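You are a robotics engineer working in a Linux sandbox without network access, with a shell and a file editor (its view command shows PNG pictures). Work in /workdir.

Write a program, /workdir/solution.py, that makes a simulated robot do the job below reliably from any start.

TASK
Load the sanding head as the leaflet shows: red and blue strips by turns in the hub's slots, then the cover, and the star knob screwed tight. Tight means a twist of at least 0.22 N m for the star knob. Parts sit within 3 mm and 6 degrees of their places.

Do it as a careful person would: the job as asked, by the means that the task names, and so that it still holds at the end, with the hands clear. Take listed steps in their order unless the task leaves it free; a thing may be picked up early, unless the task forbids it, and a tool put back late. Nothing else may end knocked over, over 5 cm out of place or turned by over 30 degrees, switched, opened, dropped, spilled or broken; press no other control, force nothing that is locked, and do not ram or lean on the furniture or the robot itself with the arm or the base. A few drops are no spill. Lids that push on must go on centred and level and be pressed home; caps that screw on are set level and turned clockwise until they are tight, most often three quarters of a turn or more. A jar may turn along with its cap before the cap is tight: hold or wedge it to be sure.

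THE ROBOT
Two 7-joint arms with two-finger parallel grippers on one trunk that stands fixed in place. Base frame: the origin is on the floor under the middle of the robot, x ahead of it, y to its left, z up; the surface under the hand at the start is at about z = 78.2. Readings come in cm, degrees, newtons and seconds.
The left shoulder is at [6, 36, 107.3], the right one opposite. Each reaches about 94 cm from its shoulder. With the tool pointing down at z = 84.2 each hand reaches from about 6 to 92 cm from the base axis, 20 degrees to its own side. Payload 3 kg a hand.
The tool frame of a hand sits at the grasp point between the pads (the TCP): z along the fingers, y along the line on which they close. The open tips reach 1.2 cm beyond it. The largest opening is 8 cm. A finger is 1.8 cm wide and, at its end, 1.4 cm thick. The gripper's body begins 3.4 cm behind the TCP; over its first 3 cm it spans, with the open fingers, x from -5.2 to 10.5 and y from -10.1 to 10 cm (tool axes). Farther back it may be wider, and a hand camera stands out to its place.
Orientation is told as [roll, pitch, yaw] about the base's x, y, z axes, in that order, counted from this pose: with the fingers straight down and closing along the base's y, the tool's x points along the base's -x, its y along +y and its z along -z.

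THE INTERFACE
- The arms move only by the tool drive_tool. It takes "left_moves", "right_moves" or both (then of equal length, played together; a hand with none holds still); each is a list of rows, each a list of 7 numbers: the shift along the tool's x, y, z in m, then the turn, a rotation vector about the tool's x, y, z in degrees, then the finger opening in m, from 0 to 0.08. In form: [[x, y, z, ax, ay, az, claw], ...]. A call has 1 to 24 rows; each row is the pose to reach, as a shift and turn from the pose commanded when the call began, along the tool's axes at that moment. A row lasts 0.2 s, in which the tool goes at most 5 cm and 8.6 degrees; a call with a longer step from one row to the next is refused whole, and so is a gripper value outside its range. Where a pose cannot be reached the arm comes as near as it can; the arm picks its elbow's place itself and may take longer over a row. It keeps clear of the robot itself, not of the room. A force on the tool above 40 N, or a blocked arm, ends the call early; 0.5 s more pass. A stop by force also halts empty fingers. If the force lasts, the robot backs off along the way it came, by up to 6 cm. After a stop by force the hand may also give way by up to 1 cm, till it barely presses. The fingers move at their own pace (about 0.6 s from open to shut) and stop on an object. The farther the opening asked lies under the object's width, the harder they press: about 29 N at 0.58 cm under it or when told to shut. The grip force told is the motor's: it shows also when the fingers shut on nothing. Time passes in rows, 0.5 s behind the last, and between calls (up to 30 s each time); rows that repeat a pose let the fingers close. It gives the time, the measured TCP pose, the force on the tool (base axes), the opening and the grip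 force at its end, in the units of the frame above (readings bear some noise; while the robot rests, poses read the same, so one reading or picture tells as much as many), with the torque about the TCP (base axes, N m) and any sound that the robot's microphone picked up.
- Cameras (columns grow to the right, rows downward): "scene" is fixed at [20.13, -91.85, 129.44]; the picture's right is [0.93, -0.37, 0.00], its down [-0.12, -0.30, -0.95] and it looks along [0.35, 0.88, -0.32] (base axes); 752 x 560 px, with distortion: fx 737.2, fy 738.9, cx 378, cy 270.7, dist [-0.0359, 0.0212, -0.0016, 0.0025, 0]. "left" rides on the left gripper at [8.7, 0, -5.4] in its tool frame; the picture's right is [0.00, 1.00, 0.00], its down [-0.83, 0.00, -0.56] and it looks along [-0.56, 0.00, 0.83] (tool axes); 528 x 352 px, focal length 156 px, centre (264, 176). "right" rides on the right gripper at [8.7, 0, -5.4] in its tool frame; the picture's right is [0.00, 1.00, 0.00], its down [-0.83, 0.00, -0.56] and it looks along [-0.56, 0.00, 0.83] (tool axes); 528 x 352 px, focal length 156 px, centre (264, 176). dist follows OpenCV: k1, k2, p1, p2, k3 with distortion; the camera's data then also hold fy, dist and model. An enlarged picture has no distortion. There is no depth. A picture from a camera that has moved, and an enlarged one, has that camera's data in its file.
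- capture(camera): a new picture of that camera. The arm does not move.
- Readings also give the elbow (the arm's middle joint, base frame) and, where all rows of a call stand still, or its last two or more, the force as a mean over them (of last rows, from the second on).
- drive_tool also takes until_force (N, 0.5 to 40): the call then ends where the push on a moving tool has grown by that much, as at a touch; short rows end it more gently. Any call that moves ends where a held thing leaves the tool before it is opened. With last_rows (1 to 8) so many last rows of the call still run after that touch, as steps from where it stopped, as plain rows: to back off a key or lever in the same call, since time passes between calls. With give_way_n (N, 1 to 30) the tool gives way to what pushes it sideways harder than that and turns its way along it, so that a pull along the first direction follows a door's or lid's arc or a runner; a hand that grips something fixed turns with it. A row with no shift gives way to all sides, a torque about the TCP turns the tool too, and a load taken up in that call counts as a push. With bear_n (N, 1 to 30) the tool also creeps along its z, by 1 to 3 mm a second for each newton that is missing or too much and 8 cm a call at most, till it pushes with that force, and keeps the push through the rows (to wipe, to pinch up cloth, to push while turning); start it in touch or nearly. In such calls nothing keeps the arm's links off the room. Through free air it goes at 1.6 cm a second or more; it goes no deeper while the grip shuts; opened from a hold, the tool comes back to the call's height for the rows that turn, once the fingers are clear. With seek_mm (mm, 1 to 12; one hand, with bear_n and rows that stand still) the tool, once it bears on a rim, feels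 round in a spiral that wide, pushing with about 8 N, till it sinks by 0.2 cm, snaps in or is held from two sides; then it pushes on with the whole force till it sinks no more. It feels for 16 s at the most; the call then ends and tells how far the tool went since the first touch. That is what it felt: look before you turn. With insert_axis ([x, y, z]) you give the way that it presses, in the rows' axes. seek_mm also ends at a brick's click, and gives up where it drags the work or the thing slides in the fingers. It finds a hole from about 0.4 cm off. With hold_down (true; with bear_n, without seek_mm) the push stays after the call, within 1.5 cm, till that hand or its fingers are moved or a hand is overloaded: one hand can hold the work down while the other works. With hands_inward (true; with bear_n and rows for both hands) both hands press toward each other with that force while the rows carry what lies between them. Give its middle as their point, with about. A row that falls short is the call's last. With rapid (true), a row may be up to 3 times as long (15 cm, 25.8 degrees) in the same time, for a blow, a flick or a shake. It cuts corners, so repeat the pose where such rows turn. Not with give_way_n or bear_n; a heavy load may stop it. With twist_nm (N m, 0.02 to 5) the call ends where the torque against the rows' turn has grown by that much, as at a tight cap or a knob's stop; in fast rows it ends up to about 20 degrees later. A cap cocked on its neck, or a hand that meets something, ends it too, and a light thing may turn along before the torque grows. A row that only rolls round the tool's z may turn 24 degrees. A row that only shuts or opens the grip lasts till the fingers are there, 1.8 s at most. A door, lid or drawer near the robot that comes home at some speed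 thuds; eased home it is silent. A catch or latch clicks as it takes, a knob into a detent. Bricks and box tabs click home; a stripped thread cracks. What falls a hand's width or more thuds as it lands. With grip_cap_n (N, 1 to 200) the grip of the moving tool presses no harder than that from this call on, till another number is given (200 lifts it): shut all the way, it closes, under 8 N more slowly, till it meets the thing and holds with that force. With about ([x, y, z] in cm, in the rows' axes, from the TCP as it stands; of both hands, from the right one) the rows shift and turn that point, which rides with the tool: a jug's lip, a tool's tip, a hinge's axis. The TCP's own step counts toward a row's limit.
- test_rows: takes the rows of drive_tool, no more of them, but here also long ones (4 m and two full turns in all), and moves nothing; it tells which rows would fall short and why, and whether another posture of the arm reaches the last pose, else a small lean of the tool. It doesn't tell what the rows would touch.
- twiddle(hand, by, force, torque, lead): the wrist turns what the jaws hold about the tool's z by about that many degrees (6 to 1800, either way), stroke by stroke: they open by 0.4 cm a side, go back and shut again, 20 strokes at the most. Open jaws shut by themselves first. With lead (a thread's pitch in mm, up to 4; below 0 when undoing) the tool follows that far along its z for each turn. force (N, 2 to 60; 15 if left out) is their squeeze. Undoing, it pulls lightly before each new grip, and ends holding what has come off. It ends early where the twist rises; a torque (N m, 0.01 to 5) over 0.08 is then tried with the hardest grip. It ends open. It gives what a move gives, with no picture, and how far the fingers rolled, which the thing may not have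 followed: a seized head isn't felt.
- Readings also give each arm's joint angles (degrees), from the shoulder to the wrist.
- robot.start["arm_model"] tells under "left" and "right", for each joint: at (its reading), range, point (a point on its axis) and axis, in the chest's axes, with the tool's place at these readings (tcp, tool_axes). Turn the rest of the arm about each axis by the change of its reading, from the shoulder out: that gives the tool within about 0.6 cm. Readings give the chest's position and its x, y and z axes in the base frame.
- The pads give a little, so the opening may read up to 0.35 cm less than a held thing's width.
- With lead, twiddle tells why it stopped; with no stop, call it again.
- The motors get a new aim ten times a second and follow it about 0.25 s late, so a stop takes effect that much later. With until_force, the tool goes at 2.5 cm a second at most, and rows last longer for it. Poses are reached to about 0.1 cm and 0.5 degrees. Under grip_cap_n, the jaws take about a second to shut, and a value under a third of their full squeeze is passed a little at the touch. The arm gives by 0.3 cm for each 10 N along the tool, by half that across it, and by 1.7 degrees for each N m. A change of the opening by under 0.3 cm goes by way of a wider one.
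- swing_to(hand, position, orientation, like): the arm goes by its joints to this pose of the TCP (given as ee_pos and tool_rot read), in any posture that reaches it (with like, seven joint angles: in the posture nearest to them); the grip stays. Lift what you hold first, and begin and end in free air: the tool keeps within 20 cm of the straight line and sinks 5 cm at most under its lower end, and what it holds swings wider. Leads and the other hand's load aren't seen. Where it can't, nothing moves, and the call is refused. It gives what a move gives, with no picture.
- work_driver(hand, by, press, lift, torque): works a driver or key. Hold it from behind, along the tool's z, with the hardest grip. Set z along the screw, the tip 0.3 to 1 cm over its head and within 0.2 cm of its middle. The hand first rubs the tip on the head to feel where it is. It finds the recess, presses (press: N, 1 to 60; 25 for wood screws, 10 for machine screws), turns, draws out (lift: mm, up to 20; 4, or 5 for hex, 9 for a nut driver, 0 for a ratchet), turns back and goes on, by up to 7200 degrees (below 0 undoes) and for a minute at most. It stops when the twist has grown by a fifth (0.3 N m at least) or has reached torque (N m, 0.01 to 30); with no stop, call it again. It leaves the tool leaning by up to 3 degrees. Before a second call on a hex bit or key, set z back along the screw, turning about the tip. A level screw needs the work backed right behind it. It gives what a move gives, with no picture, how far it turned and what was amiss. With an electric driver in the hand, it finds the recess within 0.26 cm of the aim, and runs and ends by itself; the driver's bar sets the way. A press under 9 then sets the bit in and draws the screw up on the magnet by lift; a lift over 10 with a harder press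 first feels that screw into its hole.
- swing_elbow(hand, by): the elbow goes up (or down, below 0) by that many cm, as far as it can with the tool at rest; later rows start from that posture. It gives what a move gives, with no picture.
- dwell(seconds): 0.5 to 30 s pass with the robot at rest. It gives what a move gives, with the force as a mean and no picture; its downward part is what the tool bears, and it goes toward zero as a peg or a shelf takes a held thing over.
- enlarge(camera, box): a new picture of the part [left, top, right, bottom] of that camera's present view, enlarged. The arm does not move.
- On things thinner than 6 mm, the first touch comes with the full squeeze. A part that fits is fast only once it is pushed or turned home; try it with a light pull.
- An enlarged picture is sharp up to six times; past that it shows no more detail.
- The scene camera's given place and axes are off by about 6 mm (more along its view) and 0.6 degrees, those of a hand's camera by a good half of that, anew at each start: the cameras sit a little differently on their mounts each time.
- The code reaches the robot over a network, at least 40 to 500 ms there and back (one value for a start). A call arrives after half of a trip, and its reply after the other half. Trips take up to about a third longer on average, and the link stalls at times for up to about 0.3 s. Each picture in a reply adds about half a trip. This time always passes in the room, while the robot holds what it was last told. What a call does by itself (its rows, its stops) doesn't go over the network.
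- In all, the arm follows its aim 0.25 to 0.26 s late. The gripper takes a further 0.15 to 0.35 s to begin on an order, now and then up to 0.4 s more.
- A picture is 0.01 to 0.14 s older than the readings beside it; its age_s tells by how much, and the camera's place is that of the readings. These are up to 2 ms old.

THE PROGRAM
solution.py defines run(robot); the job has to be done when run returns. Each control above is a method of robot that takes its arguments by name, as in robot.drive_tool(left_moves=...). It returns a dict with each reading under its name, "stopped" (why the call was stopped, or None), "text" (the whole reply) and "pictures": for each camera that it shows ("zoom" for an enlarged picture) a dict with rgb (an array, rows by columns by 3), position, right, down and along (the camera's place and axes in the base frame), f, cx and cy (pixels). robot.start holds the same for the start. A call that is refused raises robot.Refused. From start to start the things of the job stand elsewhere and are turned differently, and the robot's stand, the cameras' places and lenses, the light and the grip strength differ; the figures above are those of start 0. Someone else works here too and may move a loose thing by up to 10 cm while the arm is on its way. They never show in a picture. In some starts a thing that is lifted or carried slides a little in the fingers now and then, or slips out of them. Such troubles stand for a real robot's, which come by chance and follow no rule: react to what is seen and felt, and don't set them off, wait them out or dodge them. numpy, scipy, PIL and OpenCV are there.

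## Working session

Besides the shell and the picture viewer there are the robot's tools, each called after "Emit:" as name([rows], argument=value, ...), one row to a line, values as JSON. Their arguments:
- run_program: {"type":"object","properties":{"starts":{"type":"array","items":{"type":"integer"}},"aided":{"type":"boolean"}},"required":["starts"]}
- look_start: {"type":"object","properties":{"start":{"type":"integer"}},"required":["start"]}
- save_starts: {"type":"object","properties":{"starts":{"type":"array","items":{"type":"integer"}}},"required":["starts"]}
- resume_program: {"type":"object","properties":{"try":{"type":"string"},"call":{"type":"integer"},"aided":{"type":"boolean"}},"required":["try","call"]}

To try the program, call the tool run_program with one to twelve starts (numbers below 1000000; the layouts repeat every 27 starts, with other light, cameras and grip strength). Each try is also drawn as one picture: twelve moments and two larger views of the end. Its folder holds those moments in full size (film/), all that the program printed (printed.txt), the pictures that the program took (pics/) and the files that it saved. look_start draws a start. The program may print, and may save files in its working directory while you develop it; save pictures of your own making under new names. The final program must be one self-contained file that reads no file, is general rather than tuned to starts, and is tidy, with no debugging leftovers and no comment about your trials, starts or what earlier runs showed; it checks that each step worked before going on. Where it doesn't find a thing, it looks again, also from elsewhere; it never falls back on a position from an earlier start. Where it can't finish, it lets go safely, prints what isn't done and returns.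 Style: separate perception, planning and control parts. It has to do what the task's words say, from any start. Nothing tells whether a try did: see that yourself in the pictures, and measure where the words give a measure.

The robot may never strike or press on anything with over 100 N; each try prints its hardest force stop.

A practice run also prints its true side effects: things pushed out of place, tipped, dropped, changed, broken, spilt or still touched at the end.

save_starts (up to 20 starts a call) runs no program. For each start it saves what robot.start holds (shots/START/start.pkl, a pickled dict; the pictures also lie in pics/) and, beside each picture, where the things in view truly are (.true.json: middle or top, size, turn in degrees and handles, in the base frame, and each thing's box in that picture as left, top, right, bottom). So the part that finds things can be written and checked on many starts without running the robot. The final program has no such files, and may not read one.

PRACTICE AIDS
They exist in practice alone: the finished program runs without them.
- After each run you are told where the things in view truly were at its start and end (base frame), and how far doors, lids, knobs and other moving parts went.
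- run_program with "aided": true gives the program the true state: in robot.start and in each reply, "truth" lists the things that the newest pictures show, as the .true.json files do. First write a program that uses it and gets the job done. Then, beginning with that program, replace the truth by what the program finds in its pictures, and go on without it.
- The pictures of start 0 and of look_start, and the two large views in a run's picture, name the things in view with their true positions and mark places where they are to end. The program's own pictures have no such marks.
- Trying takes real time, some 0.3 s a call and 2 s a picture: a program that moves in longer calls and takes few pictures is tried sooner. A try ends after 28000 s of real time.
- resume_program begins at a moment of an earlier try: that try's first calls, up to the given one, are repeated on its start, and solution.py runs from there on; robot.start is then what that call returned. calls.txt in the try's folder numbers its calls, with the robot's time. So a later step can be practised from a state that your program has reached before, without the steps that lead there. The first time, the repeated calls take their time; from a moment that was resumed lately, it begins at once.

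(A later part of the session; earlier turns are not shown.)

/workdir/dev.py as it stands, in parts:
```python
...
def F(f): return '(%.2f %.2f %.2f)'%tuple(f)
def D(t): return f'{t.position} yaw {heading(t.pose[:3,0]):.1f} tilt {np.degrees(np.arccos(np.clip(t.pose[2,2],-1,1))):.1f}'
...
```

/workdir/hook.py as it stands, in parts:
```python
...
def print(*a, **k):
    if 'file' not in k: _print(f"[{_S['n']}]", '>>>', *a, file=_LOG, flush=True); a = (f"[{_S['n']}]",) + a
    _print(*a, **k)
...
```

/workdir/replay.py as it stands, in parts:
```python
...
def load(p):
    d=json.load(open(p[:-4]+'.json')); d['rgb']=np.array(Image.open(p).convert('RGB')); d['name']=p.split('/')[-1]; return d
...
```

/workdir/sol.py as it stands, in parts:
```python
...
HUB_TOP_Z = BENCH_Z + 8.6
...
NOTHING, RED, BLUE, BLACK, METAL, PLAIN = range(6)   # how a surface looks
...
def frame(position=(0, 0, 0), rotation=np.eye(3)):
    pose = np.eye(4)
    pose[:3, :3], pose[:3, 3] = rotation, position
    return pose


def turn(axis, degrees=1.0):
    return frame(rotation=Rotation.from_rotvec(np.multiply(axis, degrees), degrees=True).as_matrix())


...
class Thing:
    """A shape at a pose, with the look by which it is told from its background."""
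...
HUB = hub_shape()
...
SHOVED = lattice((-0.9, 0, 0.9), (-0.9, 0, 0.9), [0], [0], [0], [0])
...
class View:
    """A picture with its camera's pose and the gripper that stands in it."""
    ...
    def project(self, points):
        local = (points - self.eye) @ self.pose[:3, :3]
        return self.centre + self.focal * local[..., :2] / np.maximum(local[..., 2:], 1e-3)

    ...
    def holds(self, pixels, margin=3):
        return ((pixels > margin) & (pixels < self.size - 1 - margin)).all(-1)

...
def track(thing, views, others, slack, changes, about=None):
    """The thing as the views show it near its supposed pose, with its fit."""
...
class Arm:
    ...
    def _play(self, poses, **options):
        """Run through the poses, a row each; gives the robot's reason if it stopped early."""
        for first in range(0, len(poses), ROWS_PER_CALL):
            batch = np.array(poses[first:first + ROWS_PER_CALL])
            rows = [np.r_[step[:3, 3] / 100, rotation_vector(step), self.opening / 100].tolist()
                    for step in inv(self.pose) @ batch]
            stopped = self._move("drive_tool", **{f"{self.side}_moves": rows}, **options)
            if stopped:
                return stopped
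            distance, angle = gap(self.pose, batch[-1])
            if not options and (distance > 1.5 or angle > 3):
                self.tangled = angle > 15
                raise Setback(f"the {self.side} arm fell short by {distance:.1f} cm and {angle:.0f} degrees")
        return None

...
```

View /workdir/m.png

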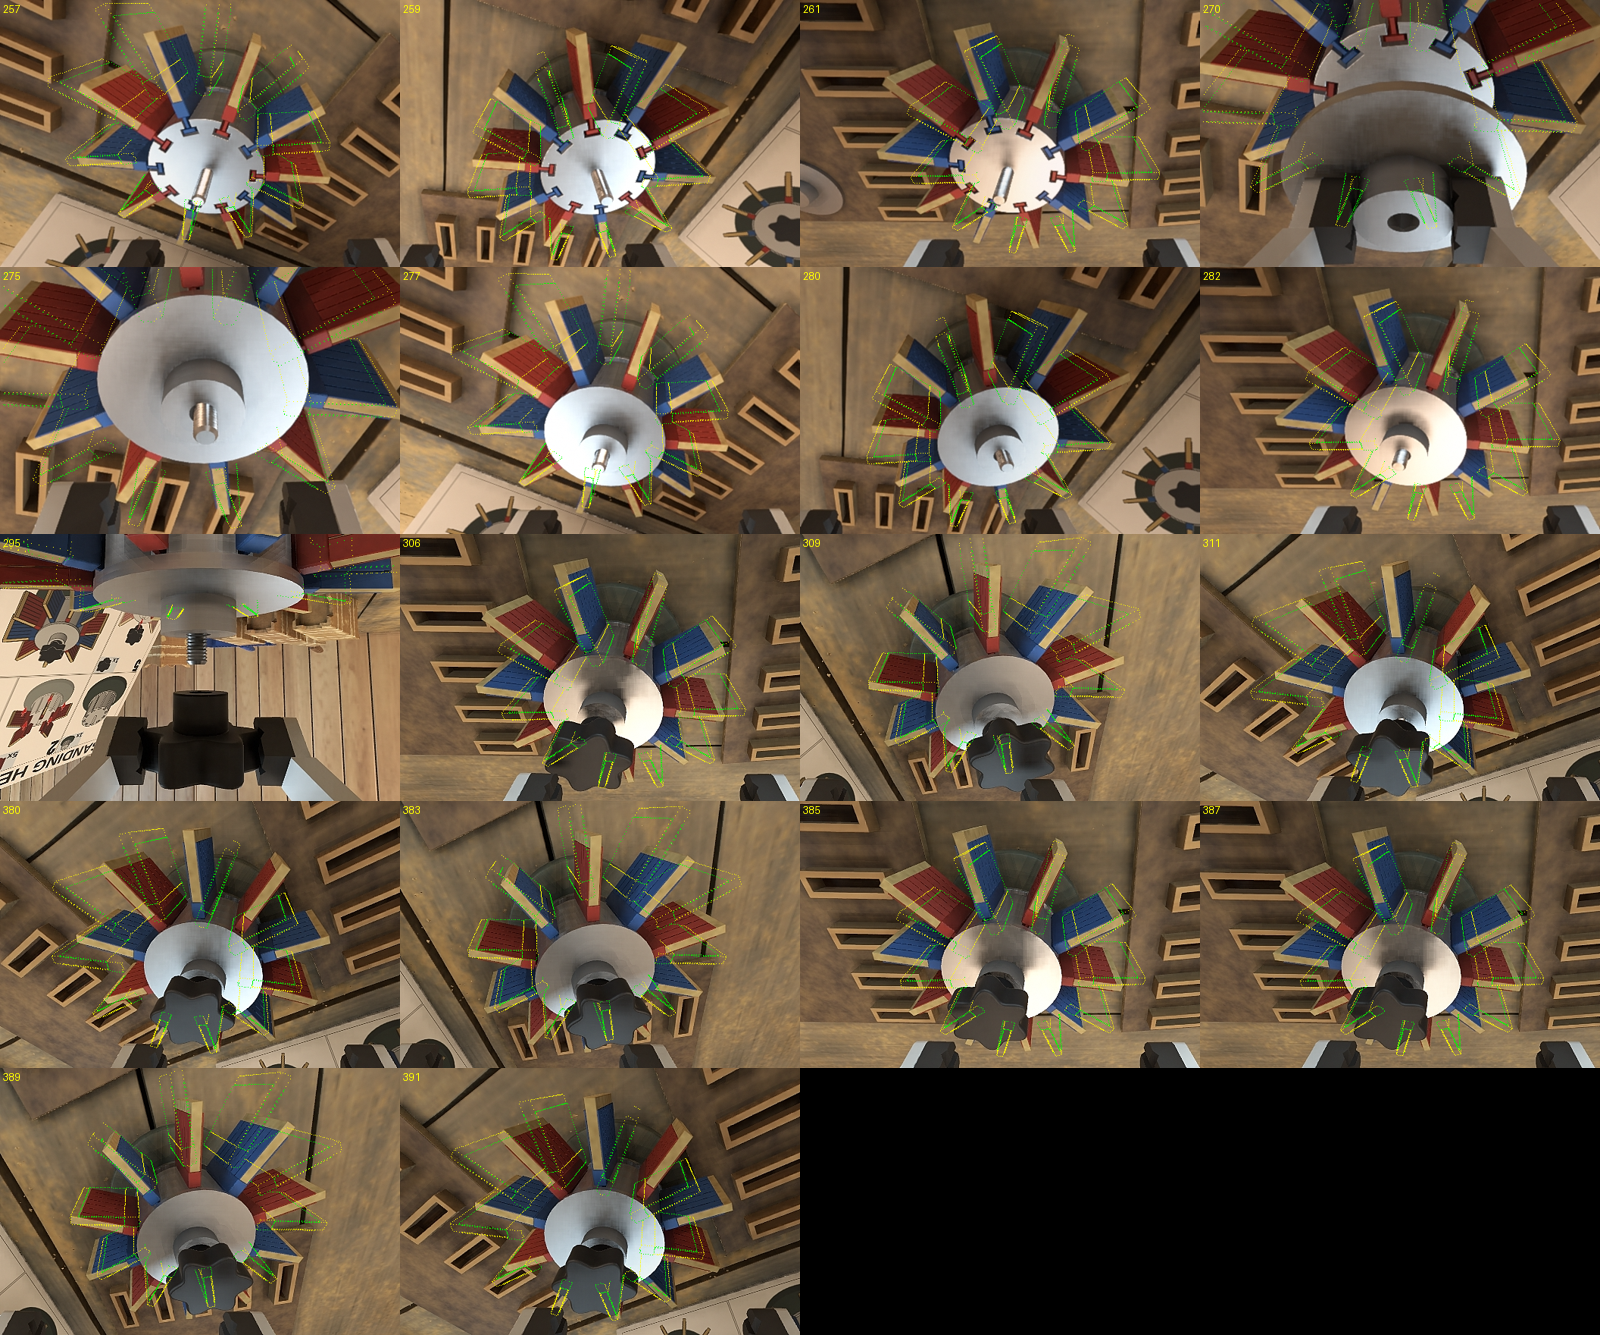

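```bash
cd /workdir && cat > y11.py <<'E'
from replay import *
run=sys.argv[1]; c=np.array([float(sys.argv[2]),float(sys.argv[3]),HUB_TOP_Z]); hub=Thing(HUB,frame(c)@turn(Z,-90),METAL)
for p in sorted(glob.glob(f'runs/{run}/pics/*_zoom.png')):
    n=int(p[-12:-9])
    if n>262 or n<60: continue
    v=View(load(p))
    if not v.holds(v.project(c)): print(n,'eye',v.eye); continue
    hub,f=track(hub,[v],[],(1, 1, 0.03, 0.1, 0.1, 5),SHOVED); print(n,'eye',v.eye,D(hub),F(f))
E
python y11.py 038_start121 67.5 0 | tail -34
```

```text
87 eye [53.72 -4.81 97.23] [67.49  0.29 86.78] yaw -93.1 tilt 0.0 (0.37 0.37 0.19)
96 eye [52.98 -3.71 97.09] [68.21  1.36 86.72] yaw -99.8 tilt 0.0 (0.63 0.63 0.68)
102 eye [53.09 -1.07 95.77] [68.25  1.35 86.69] yaw -99.9 tilt 0.1 (0.59 0.59 0.72)
105 eye [ 67.16 -24.33  92.88]
110 eye [ 66.06 -12.49  97.45] [68.15  1.27 86.67] yaw -100.2 tilt 0.1 (0.50 0.50 0.51)
120 eye [ 65.83 -13.07  95.22] [68.16  1.32 86.65] yaw -99.9 tilt 0.1 (0.32 0.32 0.71)
125 eye [72.77 22.36 93.09]
133 eye [66.09 -0.84 97.11] [68.48  1.18 86.6 ] yaw -99.7 tilt 0.1 (0.99 0.99 1.00)
140 eye [65.96 -0.81 95.43]
146 eye [ 71.63 -23.67  93.08]
152 eye [80.95 -5.66 97.06] [68.13  1.2  86.61] yaw -100.1 tilt 0.1 (0.43 0.43 0.35)
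158 eye [81.13 -5.67 94.94] [68.09  1.2  86.6 ] yaw -99.7 tilt 0.1 (0.36 0.36 0.64)
161 eye [57.89  5.45 93.04]
167 eye [61.92 14.04 97.03] [68.36  1.22 86.62] yaw -100.2 tilt 0.1 (0.44 0.44 0.26)
173 eye [61.92 14.23 95.45] [68.4   1.18 86.61] yaw -99.9 tilt 0.1 (0.27 0.27 0.74)
176 eye [ 57.83 -24.89  93.13]
182 eye [57.98 -8.77 97.21] [68.2   1.33 86.63] yaw -99.9 tilt 0.1 (0.45 0.45 0.28)
187 eye [58.08 -8.97 95.99] [68.21  1.31 86.62] yaw -99.9 tilt 0.1 (0.25 0.25 0.51)
190 eye [ 76.22 -23.17  93.05]
195 eye [ 74.53 -11.57  97.25] [68.14  1.25 86.63] yaw -99.9 tilt 0.1 (0.45 0.45 0.42)
200 eye [ 74.88 -11.69  95.76] [68.18  1.25 86.64] yaw -100.4 tilt 0.1 (0.23 0.23 0.59)
206 eye [67.68 22.25 92.78]
213 eye [65.27  1.02 97.39] [68.33  1.04 86.59] yaw -99.7 tilt 0.1 (0.99 0.99 1.00)
219 eye [65.2   0.83 95.59]
221 eye [63.28 22.57 93.18]
227 eye [70.69 -0.26 97.19] [68.19  1.65 86.58] yaw -99.8 tilt 0.1 (0.95 0.95 1.00)
232 eye [70.77  0.09 97.22] [68.18  1.64 86.58] yaw -99.8 tilt 0.1 (0.91 0.91 1.00)
240 eye [70.7  -0.06 95.49]
242 eye [77.   21.13 94.01]
250 eye [67.62 -1.02 98.04] [68.42  1.4  86.56] yaw -99.3 tilt 0.1 (0.97 0.97 1.00)
255 eye [67.79 -1.01 96.54]
257 eye [59.12 -0.64 98.99] [68.4   1.15 86.58] yaw -99.3 tilt 0.1 (1.00 1.00 1.00)
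259 eye [62.23  8.72 99.22] [67.84  1.14 86.58] yaw -99.4 tilt 0.1 (1.00 1.00 1.00)
261 eye [76.69 -1.87 99.07] [67.98  1.65 86.58] yaw -99.4 tilt 0.0 (1.00 1.00 1.00)
```

```bash
cd /workdir && python y11.py 038_start121 67.5 0 | head -12; python - <<'E'
import glob
from PIL import Image, ImageDraw
ps=[p for p in sorted(glob.glob('/workdir/runs/038_start121/pics/*_zoom.png')) if 76<=int(p[-12:-9])<=120]
m=Image.new('RGB',(1650,367*((len(ps)+2)//3)))
for i,p in enumerate(ps):
    im=Image.open(p).convert('RGB').resize((550,367)); ImageDraw.Draw(im).text((3,3),p[-12:-9],fill='yellow'); m.paste(im,(550*(i%3),367*(i//3)))
m.save('/workdir/m.png')
E
awk '{print $1,$2,$4}' runs/038_start121/calls.txt | sed -n 56,95p | sed 's/drive_tool/d/' | tr '\n' ';'; echo; grep -n "PLAN" runs/039_start121/log.txt | head -3 | cut -c1-200;  awk '/PLAN/{n++} n==1' runs/039_start121/log.txt | cut -c1-250
```

```text
62 eye [53.62 20.11 94.45]
64 eye [53.76 30.21 94.64]
67 eye [70.85 24.47 94.44]
72 eye [ 61.94 -23.84  94.61]
75 eye [ 61.58 -41.37  94.57]
77 eye [ 70.86 -39.47  94.51]
80 eye [ 62.38 -24.74  93.21]
87 eye [53.72 -4.81 97.23] [67.49  0.29 86.78] yaw -93.1 tilt 0.0 (0.37 0.37 0.19)
96 eye [52.98 -3.71 97.09] [68.21  1.36 86.72] yaw -99.8 tilt 0.0 (0.63 0.63 0.68)
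102 eye [53.09 -1.07 95.77] [68.25  1.35 86.69] yaw -99.9 tilt 0.1 (0.59 0.59 0.72)
105 eye [ 67.16 -24.33  92.88]
110 eye [ 66.06 -12.49  97.45] [68.15  1.27 86.67] yaw -100.2 tilt 0.1 (0.50 0.50 0.51)
56 163.6 d;57 164.2 enlarge;58 172.1 d;59 172.6 enlarge;60 176.6 d;61 178.2 d;62 179.8 d;63 181.6 d;64 186.7 d;65 187.2 enlarge;66 190.4 d;67 192.8 d;68 210.4 d;69 212.2 d;70 213.7 d;71 215.5 d;72 215.9 enlarge;73 218.3 d;74 223.5 d;75 225.0 d;76 227.0 d;77 227.4 enlarge;78 235.8 d;79 236.3 enlarge;80 240.4 d;81 241.9 d;82 243.8 d;83 246.7 d;84 247.1 enlarge;85 248.8 d;86 250.9 d;87 260.2 d;88 262.1 d;89 263.8 d;90 265.7 d;91 267.7 d;92 268.1 enlarge;93 276.6 d;94 278.1 d;95 284.5 d;
52:[57 t165 r173] PLAN #18 right w0.7 c0.0 red  [ 61.68 -15.62  81.57] yaw -85.2 tilt 0.1 -> 8 lean 0/0 spare 21.5/15.0 roll -30/59 2s
66:[69 t198 r210] PLAN #23 right w0.7 c0.0 red  [ 66.32 -15.13  81.55] yaw -84.8 tilt 0.3 -> 0 lean 0/0 spare 17.0/12.2 roll -31/-19 2s
84:[85 t240 r259] PLAN #28 right w0.7 c0.0 red  [ 70.89 -14.72  81.56] yaw -84.8 tilt 0.2 -> 2 lean 0/0 spare 12.5/5.5 roll -32/-90 2s
[57 t165 r173] PLAN #18 right w0.7 c0.0 red  [ 61.68 -15.62  81.57] yaw -85.2 tilt 0.1 -> 8 lean 0/0 spare 21.5/15.0 roll -30/59 2s
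[58 t174 r178]     glide<travel<transfer r 16 [61.7, -16.12, 87.81] e  w 1.71 F [0.4, -0.5, -0.2] M [0.01, 0.01, 0.01] q7 -55 elb 131   
[59 t174 r180]   #19 sight red  [ 61.69 -15.61  81.58] yaw -84.9 tilt 0.2 (0.80 0.83 1.00) moved 0.02 0.4 | err [ 0.09 -0.11 -0.02] true yaw -85.0 tilt 0
[60 t179 r182]     feel<close_on<pick r 14 [61.73, -15.79, 83.12] e  w 1.71 F [-0.7, 0.6, 0.3] M [0.01, 0.0, 0.0] q7 -52 elb 129   
[61 t180 r183]     open_to<close_on<pick r 1 [61.72, -15.78, 83.11] e  w 0.6 F [1.0, -0.2, 0.6] M [-0.02, -0.01, 0.05] q7 -52 elb 129   
[62 t182 r185]     glide<rise<pick r 4 [61.64, -15.88, 85.49] e  w 0.6 F [-0.3, 0.1, 0.5] M [-0.02, 0.01, -0.01] q7 -53 elb 130   
[63 t187 r191]     glide<travel<put r 20 [62.34, -1.68, 91.84] e  w 0.6 F [-0.8, 0.0, 0.1] M [0.04, -0.04, -0.01] q7 27 elb 130   
[64 t187 r193]   #20 track_load red  [62.63 -1.62 90.3 ] yaw -162.8 tilt 0.1 (0.99 0.95 1.00) moved 0.19 0.4 | err [ 0.03 -0.02 -0.  ] true yaw -162.0 tilt 0
[64 t187 r193]   #21 track_hub hub [67.57 -0.09 86.79] yaw -90.3 tilt 0.0 (1.00 1.00 0.97) moved 0.03 0.1 | err [ 0.07 -0.09  2.99] true yaw -90.0 tilt 0
[65 t189 r195]     glide<insert<put r 2 [62.1, -1.68, 91.05] e  w 0.6 F [0.1, 0.0, 0.1] M [0.0, 0.01, -0.03] q7 27 elb 130   
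[66 t195 r201]     feel<lower<insert r 23 [62.21, -1.7, 85.8] e  w 0.6 F [0.4, -0.5, -0.1] M [0.01, -0.03, -0.02] q7 28 elb 127 stopped in row 23 (right hand): the force on the t  
[67 t196 r203]     open_to<let_go<transfer r 1 [62.21, -1.71, 85.8] e  w 1.68 F [-0.4, -0.3, -0.3] M [0.01, 0.0, 0.01] q7 28 elb 127   
[68 t198 r205]     glide<withdraw<let_go r 5 [62.38, -1.74, 90.2] e  w 1.68 F [-1.1, -0.2, -0.3] M [-0.02, -0.03, -0.01] q7 27 elb 129   
[69 t198 r208]   #22 check_seat red  [62.51 -1.7  84.19] yaw -162.4 tilt 0.3 (0.97 0.98 1.00) moved 0.06 0.3 | err [ 0.01 -0.1  -0.01] true yaw -162.0 tilt 1
```

View /workdir/m.png

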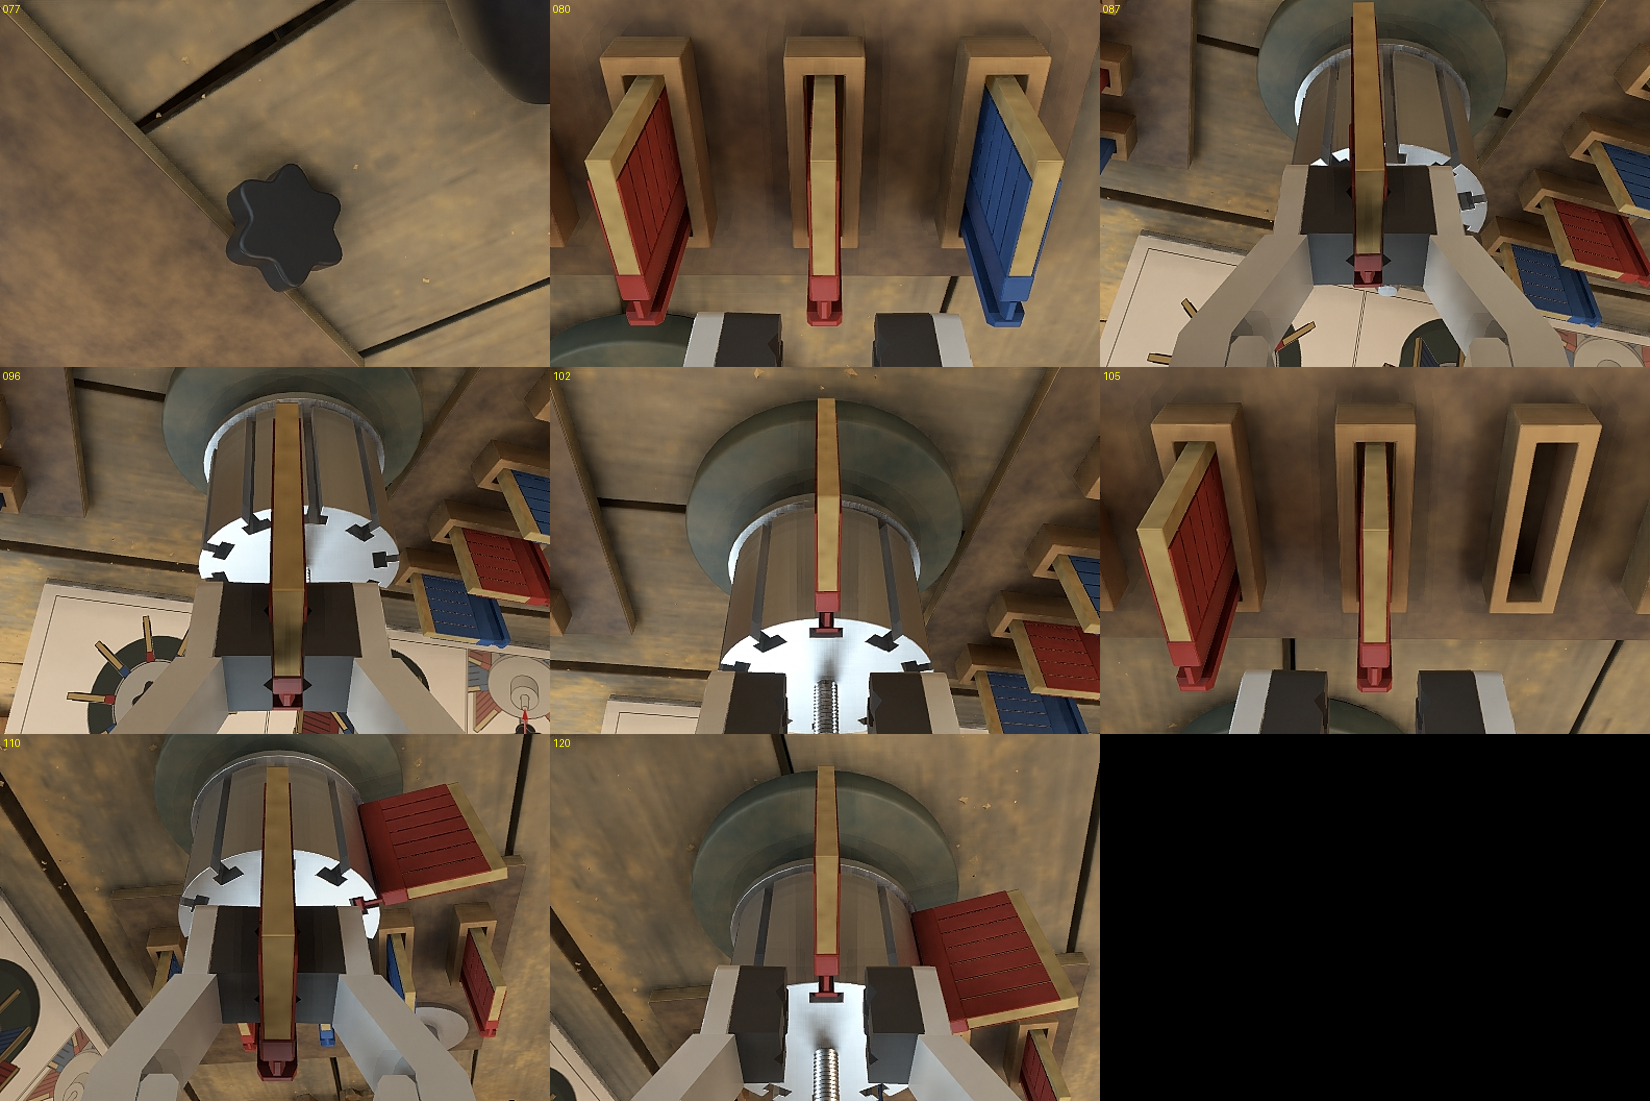

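```bash
cd /workdir && awk '/PLAN/{n++} n==2' runs/039_start121/log.txt | cut -c1-270; for d in runs/032_* runs/039_*; do echo -n "$(basename $d):$(grep -c '    insert<put' $d/log.txt) "; done
```

```text
[69 t198 r210] PLAN #23 right w0.7 c0.0 red  [ 66.32 -15.13  81.55] yaw -84.8 tilt 0.3 -> 0 lean 0/0 spare 17.0/12.2 roll -31/-19 2s
[70 t207 r214]     glide<travel<transfer r 19 [65.84, -15.44, 87.82] e  w 1.68 F [-0.8, -0.6, 0.8] M [-0.01, -0.02, 0.03] q7 -55 elb 129   
[71 t207 r215]   #24 sight red  [ 66.26 -15.11  81.57] yaw -84.9 tilt 0.2 (0.88 0.89 1.00) moved 0.07 0.4 | err [ 0.06 -0.01 -0.03] true yaw -85.0 tilt 0
[72 t211 r218]     feel<close_on<pick r 14 [66.62, -15.53, 83.03] e  w 1.68 F [0.5, 0.4, 0.8] M [-0.03, 0.01, 0.0] q7 -54 elb 126   
[73 t213 r220]     feel<close_on<pick r 4 [66.31, -15.45, 83.18] e  w 1.68 F [0.0, -0.1, 0.5] M [-0.01, 0.04, 0.04] q7 -54 elb 126   
[74 t215 r221]     open_to<close_on<pick r 1 [66.3, -15.44, 83.16] e  w 0.62 F [-0.2, 0.9, -0.1] M [0.01, 0.01, 0.01] q7 -54 elb 126   
[75 t216 r223]     glide<rise<pick r 4 [66.29, -15.34, 85.54] e  w 0.61 F [-0.2, 0.1, 0.0] M [-0.01, -0.02, -0.01] q7 -55 elb 128   
[76 t219 r227]     glide<travel<put r 9 [67.36, -5.97, 92.0] e  w 0.61 F [-0.1, -0.2, 0.1] M [0.0, -0.03, -0.01] q7 -46 elb 127   
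[77 t219 r228]   #25 track_load red  [67.38 -5.65 90.39] yaw -90.3 tilt 0.3 (0.96 0.96 1.00) moved 0.16 0.4 | err [ 0.08 -0.05 -0.01] true yaw -90.0 tilt 0
[77 t219 r228]   #26 track_hub hub [67.58 -0.05 86.8 ] yaw -90.3 tilt 0.0 (0.94 0.94 1.00) moved 0.04 0.1 | err [ 0.08 -0.05  3.  ] true yaw -90.0 tilt 0
[78 t221 r230]     glide<insert<put r 2 [67.46, -5.74, 91.15] e  w 0.61 F [-0.2, -0.1, -0.4] M [-0.05, 0.02, 0.0] q7 -45 elb 127   
[79 t224 r232]     feel<lower<insert r 23 [67.72, -5.63, 90.83] e  w 0.61 F [0.6, -0.1, -0.2] M [-0.01, 0.01, 0.02] q7 -46 elb 126 stopped in row 6 (right hand): the force on the to  
[80 t233 r246]     insert<put<transfer r 2 [67.48, -5.74, 85.83] e  w 0.61 F [0.5, 0.0, -0.2] M [0.0, 0.0, 0.01] q7 -44 elb 124 stopped in row 2 (right hand): it sank and bears a  
[81 t235 r249]     feel<lower<insert r 4 [67.49, -5.75, 85.83] e  w 0.61 F [-0.9, 1.9, 5.6] M [0.04, -0.01, -0.01] q7 -45 elb 124   
[82 t236 r251]     feel<lower<insert r 4 [67.52, -5.75, 85.84] e  w 0.61 F [-2.6, 3.5, 10.9] M [0.36, 0.06, 0.05] q7 -45 elb 124   
[83 t238 r254]     open_to<let_go<transfer r 1 [67.51, -5.76, 85.83] e  w 1.71 F [0.3, -0.1, -0.3] M [-0.03, 0.01, -0.02] q7 -45 elb 124   
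[84 t240 r255]     glide<withdraw<let_go r 5 [67.51, -5.74, 89.74] e  w 1.71 F [-0.1, -0.1, 0.2] M [-0.02, -0.03, -0.01] q7 -46 elb 126   
[85 t240 r257]   #27 check_seat red  [67.54 -5.37 84.21] yaw -90.4 tilt 0.2 (0.97 0.96 1.00) moved 0.04 0.2 | err [ 0.04 -0.07 -0.09] true yaw -90.0 tilt 0
032_start100:4 032_start101:2 032_start102:3 032_start103:4 032_start104:3 032_start105:1 032_start106:0 032_start107:2 039_start118:0 039_start119:0 039_start121:5 039_start137:5 
```

```bash
cd /workdir && grep -h "not where\|not found" runs/*/printed.txt | sed 's/^\[[0-9]*\] //' | sort | uniq -c; grep -l "hub is not where" runs/*/printed.txt; grep -l "find_hub_again" runs/*/log.txt; cat drop.py | head -50
```

```text
      6 Setback: the blue strip is not where it was.
      7 Setback: the cover is not where it was.
     17 Setback: the hub is not where it was.
      2 Setback: the red strip is not where it was.
      3 Setback: the star knob is not where it was.
runs/011_start2/printed.txt
runs/016_start16/printed.txt
runs/029_start76/printed.txt

# dev only: let parts fall in mid-carry, to exercise the recovery
_rng=np.random.default_rng(); _DR=dict(n=0,at={int(_rng.integers(0,5)),int(_rng.integers(5,11))},looks={int(_rng.choice([METAL,BLACK]))})
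_tv=Arm.travel
def _travel(self,goal,obstacles,opening=None):
    if self.load and gap(self.pose,goal)[0]>6:
        _DR['n']+=1
        if _DR['n']-1 in _DR['at'] or self.load.look in _DR['looks']:
            _DR['looks'].discard(self.load.look)
            poses=self._through((g,3.5) for g in route(self.side,self.pose,goal,self.width,self.load,obstacles))
            k=int(_rng.integers(1,len(poses))); self._play(poses[:k]); load=self.load
            print('DROP',NAMES[load.look],self.held.position); self.open_to(min(8,self.width+1.2)); self.rise(1.0); self.open_to(8.0); self.rise(3); self.load=load; self.opening=0.0; self._play([self.pose])
    return _tv(self,goal,obstacles,opening)
Arm.travel=_travel
```

```bash
cd /workdir && for f in $(grep -l "strip is not where" runs/*/printed.txt); do d=$(dirname $f); echo "== $d"; grep -B4 -A22 ">>> Setback: the [a-z]* strip is not where" $d/log.txt | grep "PLAN\|>>>\|places\|sight\|recognise [rb]" | cut -c1-190 | awk '!/recognise/ || ++n%3==0' | head -12; done 2>&1 | head -70
```

```text
== runs/011_start2
[84 t200 r240] PLAN #23 right w0.7 c0.0 red  [ 63.69 -15.8   81.51] yaw -98.4 tilt 0.1 -> 6 lean 0/0 lift 0.0 spare 19.6/9.8 roll -18/134
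[87] >>> Setback: the red strip is not where it was.
[99 t229 r263]   #25 places 1 [[83.5, -41.1, 81.7], [60.5, -16.1, 85.2], [66.5, -4.1, 83.2]]
[111 t263 r298]   #30 recognise red  [ 62.91 -15.75  81.87] yaw 1.3 tilt 90.3 (0.52 0.45 0.98) moved 0.65 7.4 | err [0.01 0.55 0.27] true yaw -101.0 tilt 0
[111 t263 r299] PLAN #32 right w0.7 c0.0 red  [ 62.93 -16.07  81.52] yaw -97.3 tilt 0.4 -> 6 lean 0/0 lift 0.0 spare 20.4/9.8 roll -19/134
[127 t316 r358] PLAN #37 right w5.2 c3.0 red  [ 72.06 -17.21  81.55] yaw -95.5 tilt 0.1 -> 2 lean 5/5 lift 2.2 spare 13.6/6.4 roll 69/-6
[129] >>> Setback: the red strip is not where it was.
[141 t336 r375]   #39 places 1 [[83.3, -41.3, 81.7], [70.8, -16.8, 83.2], [62.3, 5.2, 83.2], [66.8, -4.8, 83.2]]
[147 t351 r392]   #42 recognise red  [ 83.52 -43.25  83.33] yaw -10.7 tilt 101.0 (0.16 0.19 0.92) moved 0.06 3.8 | err [ 11.72 -25.25   1.73] true yaw -101.0 tilt 0
[153 t369 r410] PLAN #46 right w5.2 c3.0 red  [ 71.88 -17.88  81.57] yaw -97.3 tilt 0.1 -> 2 lean 5/5 lift 2.2 spare 13.9/6.4 roll 70/-6
[197 t466 r507] PLAN #65 right w0.7 c0.0 blue [ 58.97 -15.16  81.58] yaw -100.5 tilt 0.1 -> 9 lean 0/0 lift 0.0 spare 23.9/14.7 roll -13/14
[200] >>> Setback: the blue strip is not where it was.
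== runs/029_start82
[410 t994 r1265]   #132 sight blue [57.46 16.01 78.65] yaw 90.0 tilt 90.0 (0.00 0.00 0.00) moved 0.01 0.0 | err [-0.24 -6.39  0.05] true yaw 90.0 tilt 90
[410 t994 r1265]   #133 sight+ blue [57.48 16.87 78.65] yaw 89.1 tilt 90.0 (0.00 0.02 0.00) moved 0.03 0.9 | err [-0.22 -5.53  0.05] true yaw 90.0 tilt 90
[410] >>> Setback: the blue strip is not where it was.
[422 t1010 r1287]   #134 places 2 [(0.34, 57.5, 21.4, 78.8)]
[428 t1024 r1308]   #138 recognise blue [57.7  22.47 78.57] yaw 90.5 tilt 90.0 (0.99 0.96 0.98) moved 0.00 0.0 | err [ 0.    0.07 -0.03] true yaw 90.0 tilt 90
[428 t1024 r1310] PLAN #139 left w5.2 c5.0 blue [57.7  22.47 78.57] yaw 90.5 tilt 90.0 -> 3 lean 30/60 spare 14.5/14.2 roll -52/83 1s
[431 t1039 r1323]   #140 sight blue [57.7  22.44 78.61] yaw 90.5 tilt 89.7 (0.99 0.97 0.94) moved 0.04 0.8 | err [0.   0.04 0.01] true yaw 90.0 tilt 90
== runs/036_start94
[263 t664 r827]   #80 sight blue [76.79 13.74 81.53] yaw -92.2 tilt 0.2 (0.00 0.00 0.00) moved 0.00 0.0 | err [ 4.59  1.54 -0.07] true yaw -99.0 tilt 0
[263 t664 r828]   #81 sight+ blue [75.67 14.3  81.55] yaw -101.1 tilt 0.7 (0.16 0.21 0.00) moved 0.45 9.0 | err [ 3.47  2.1  -0.05] true yaw -99.0 tilt 0
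[263] >>> Setback: the blue strip is not where it was.
[276 t684 r849]   #82 places 2 [(0.37, 72.0, 12.4, 81.7), (0.18, 58.5, 14.9, 81.7)]
[282 t699 r871]   #86 recognise blue [72.15 12.19 81.59] yaw -99.1 tilt 0.6 (0.90 0.89 0.96) moved 0.00 0.0 | err [-0.05 -0.01 -0.01] true yaw -99.0 tilt 0
[282 t699 r871] PLAN #87 left w0.7 c0.0 blue [67.51 14.1  81.57] yaw -92.1 tilt 0.4 -> 3 lean 0/0 spare 15.4/5.5 roll 27/-90 0s
[284 t710 r880]   #88 sight blue [67.29 14.31 81.56] yaw -98.7 tilt 1.6 (0.15 0.16 0.00) moved 0.30 6.6 | err [-4.91  2.11 -0.04] true yaw -99.0 tilt 0
[284 t710 r880]   #89 sight+ blue [66.62 13.1  81.51] yaw -96.5 tilt 4.2 (0.25 0.27 0.00) moved 0.16 5.7 | err [-5.58  0.9  -0.09] true yaw -99.0 tilt 0
[284] >>> Setback: the blue strip is not where it was.
[297 t731 r904]   #90 places 2 [(0.18, 58.5, 14.9, 81.7)]
[303 t745 r928]   #94 recognise blue [58.52 14.38 81.57] yaw -99.1 tilt 0.5 (0.92 0.89 0.95) moved 0.00 0.0 | err [ 0.02  0.08 -0.03] true yaw -99.0 tilt 0
[303 t745 r930] PLAN #95 left w0.7 c0.0 blue [58.52 14.38 81.57] yaw -99.1 tilt 0.5 -> 3 lean 0/0 spare 23.9/5.5 roll 31/-90 1s
```

```bash
cd /workdir && for f in $(grep -l "cover is not where\|knob is not where" runs/*/printed.txt); do d=$(dirname $f); [ -f $d/log.txt ] || continue; echo "== $d"; grep -B6 -A26 ">>> Setback: the \(cover\|star knob\) is not where" $d/log.txt | grep "PLAN" | cut -c1-120 | head -2; done
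```

```text
== runs/012_start2
[49 t117 r147] PLAN #12 left w2.8 c0.0 cove [63.1  24.05 79.92] yaw 179.6 tilt 0.2 -> 10 lean 0/0 lift 0.0 spare 22.0/9.
[69 t157 r190] PLAN #18 left w2.8 c0.0 cove [65.9  22.91 79.9 ] yaw -61.8 tilt 0.2 -> 10 lean 0/0 lift 0.0 spare 19.2/9.
== runs/021_start62
[242 t653 r1339] PLAN #97 right w3.5 c0.0 star [ 68.41 -25.35  80.36] yaw 0.2 tilt 0.6 -> 11 lean 1/0 spare 17.0/9.3 rol
== runs/032_start102
[229 t601 r814] PLAN #86 right w3.5 c0.0 star [ 79.14 -27.43  80.34] yaw 148.5 tilt 0.4 -> 11 lean 10/10 spare 9.8/4.1 r
[251 t650 r856] PLAN #94 right w3.5 c0.0 star [ 71.19 -30.25  80.33] yaw 32.0 tilt 0.3 -> 11 lean 10/10 spare 17.8/4.1 r
== runs/033_start87
[247 t574 r753] PLAN #88 left w2.8 c0.0 cove [67.36 24.84 79.92] yaw -0.2 tilt 0.0 -> 10 lean 0/0 spare 18.1/9.4 roll 5/
[269 t640 r819] PLAN #96 left w2.8 c0.0 cove [75.94 23.42 79.88] yaw -121.0 tilt 0.2 -> 10 lean 5/5 spare 11.1/11.2 roll
== runs/033_start91
[316 t857 r1048] PLAN #107 right w4.0 c1.0 star [ 71.03 -26.73  80.36] yaw -6.3 tilt 0.3 -> 11 lean 0/0 spare 14.7/11.6 
[337 t905 r1102] PLAN #115 right w3.5 c0.0 star [ 63.62 -32.59  80.35] yaw -66.3 tilt 0.5 -> 11 lean 0/0 spare 22.6/11.6
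== runs/035_start85
[402 t1002 r1034] PLAN #23 left w2.8 c0.0 cove [52.76 -1.87 79.05] yaw -0.1 tilt 0.1 -> 10 lean 0/0 spare 20.2/9.2 roll 
== runs/036_start94
[335 t825 r1053] PLAN #116 left w2.8 c0.0 cove [61.27 25.34 79.87] yaw -178.2 tilt 0.1 -> 10 lean 0/0 spare 24.1/9.5 rol
[355 t888 r1110] PLAN #124 left w2.8 c0.0 cove [58.19 25.58 79.86] yaw -0.2 tilt 0.3 -> 10 lean 0/0 spare 27.3/9.5 roll 
== runs/036_start98
[268 t634 r856] PLAN #92 left w2.8 c0.0 cove [69.89 20.59 79.9 ] yaw 0.5 tilt 0.0 -> 10 lean 5/5 spare 16.2/4.3 roll -10
[288 t696 r920] PLAN #100 left w2.8 c0.0 cove [75.56 17.88 79.95] yaw -178.3 tilt 0.2 -> 10 lean 5/5 spare 10.3/4.3 roll
== runs/039_start121
[226 t630 r727] PLAN #82 left w2.8 c0.0 cove [61.26 25.29 79.94] yaw -120.2 tilt 0.1 -> 10 lean 0/0 spare 24.1/9.5 roll 
[247 t699 r785] PLAN #90 left w2.8 c0.0 cove [64.74 21.78 79.93] yaw 180.0 tilt 0.0 -> 10 lean 0/0 spare 20.0/9.5 roll 1
```

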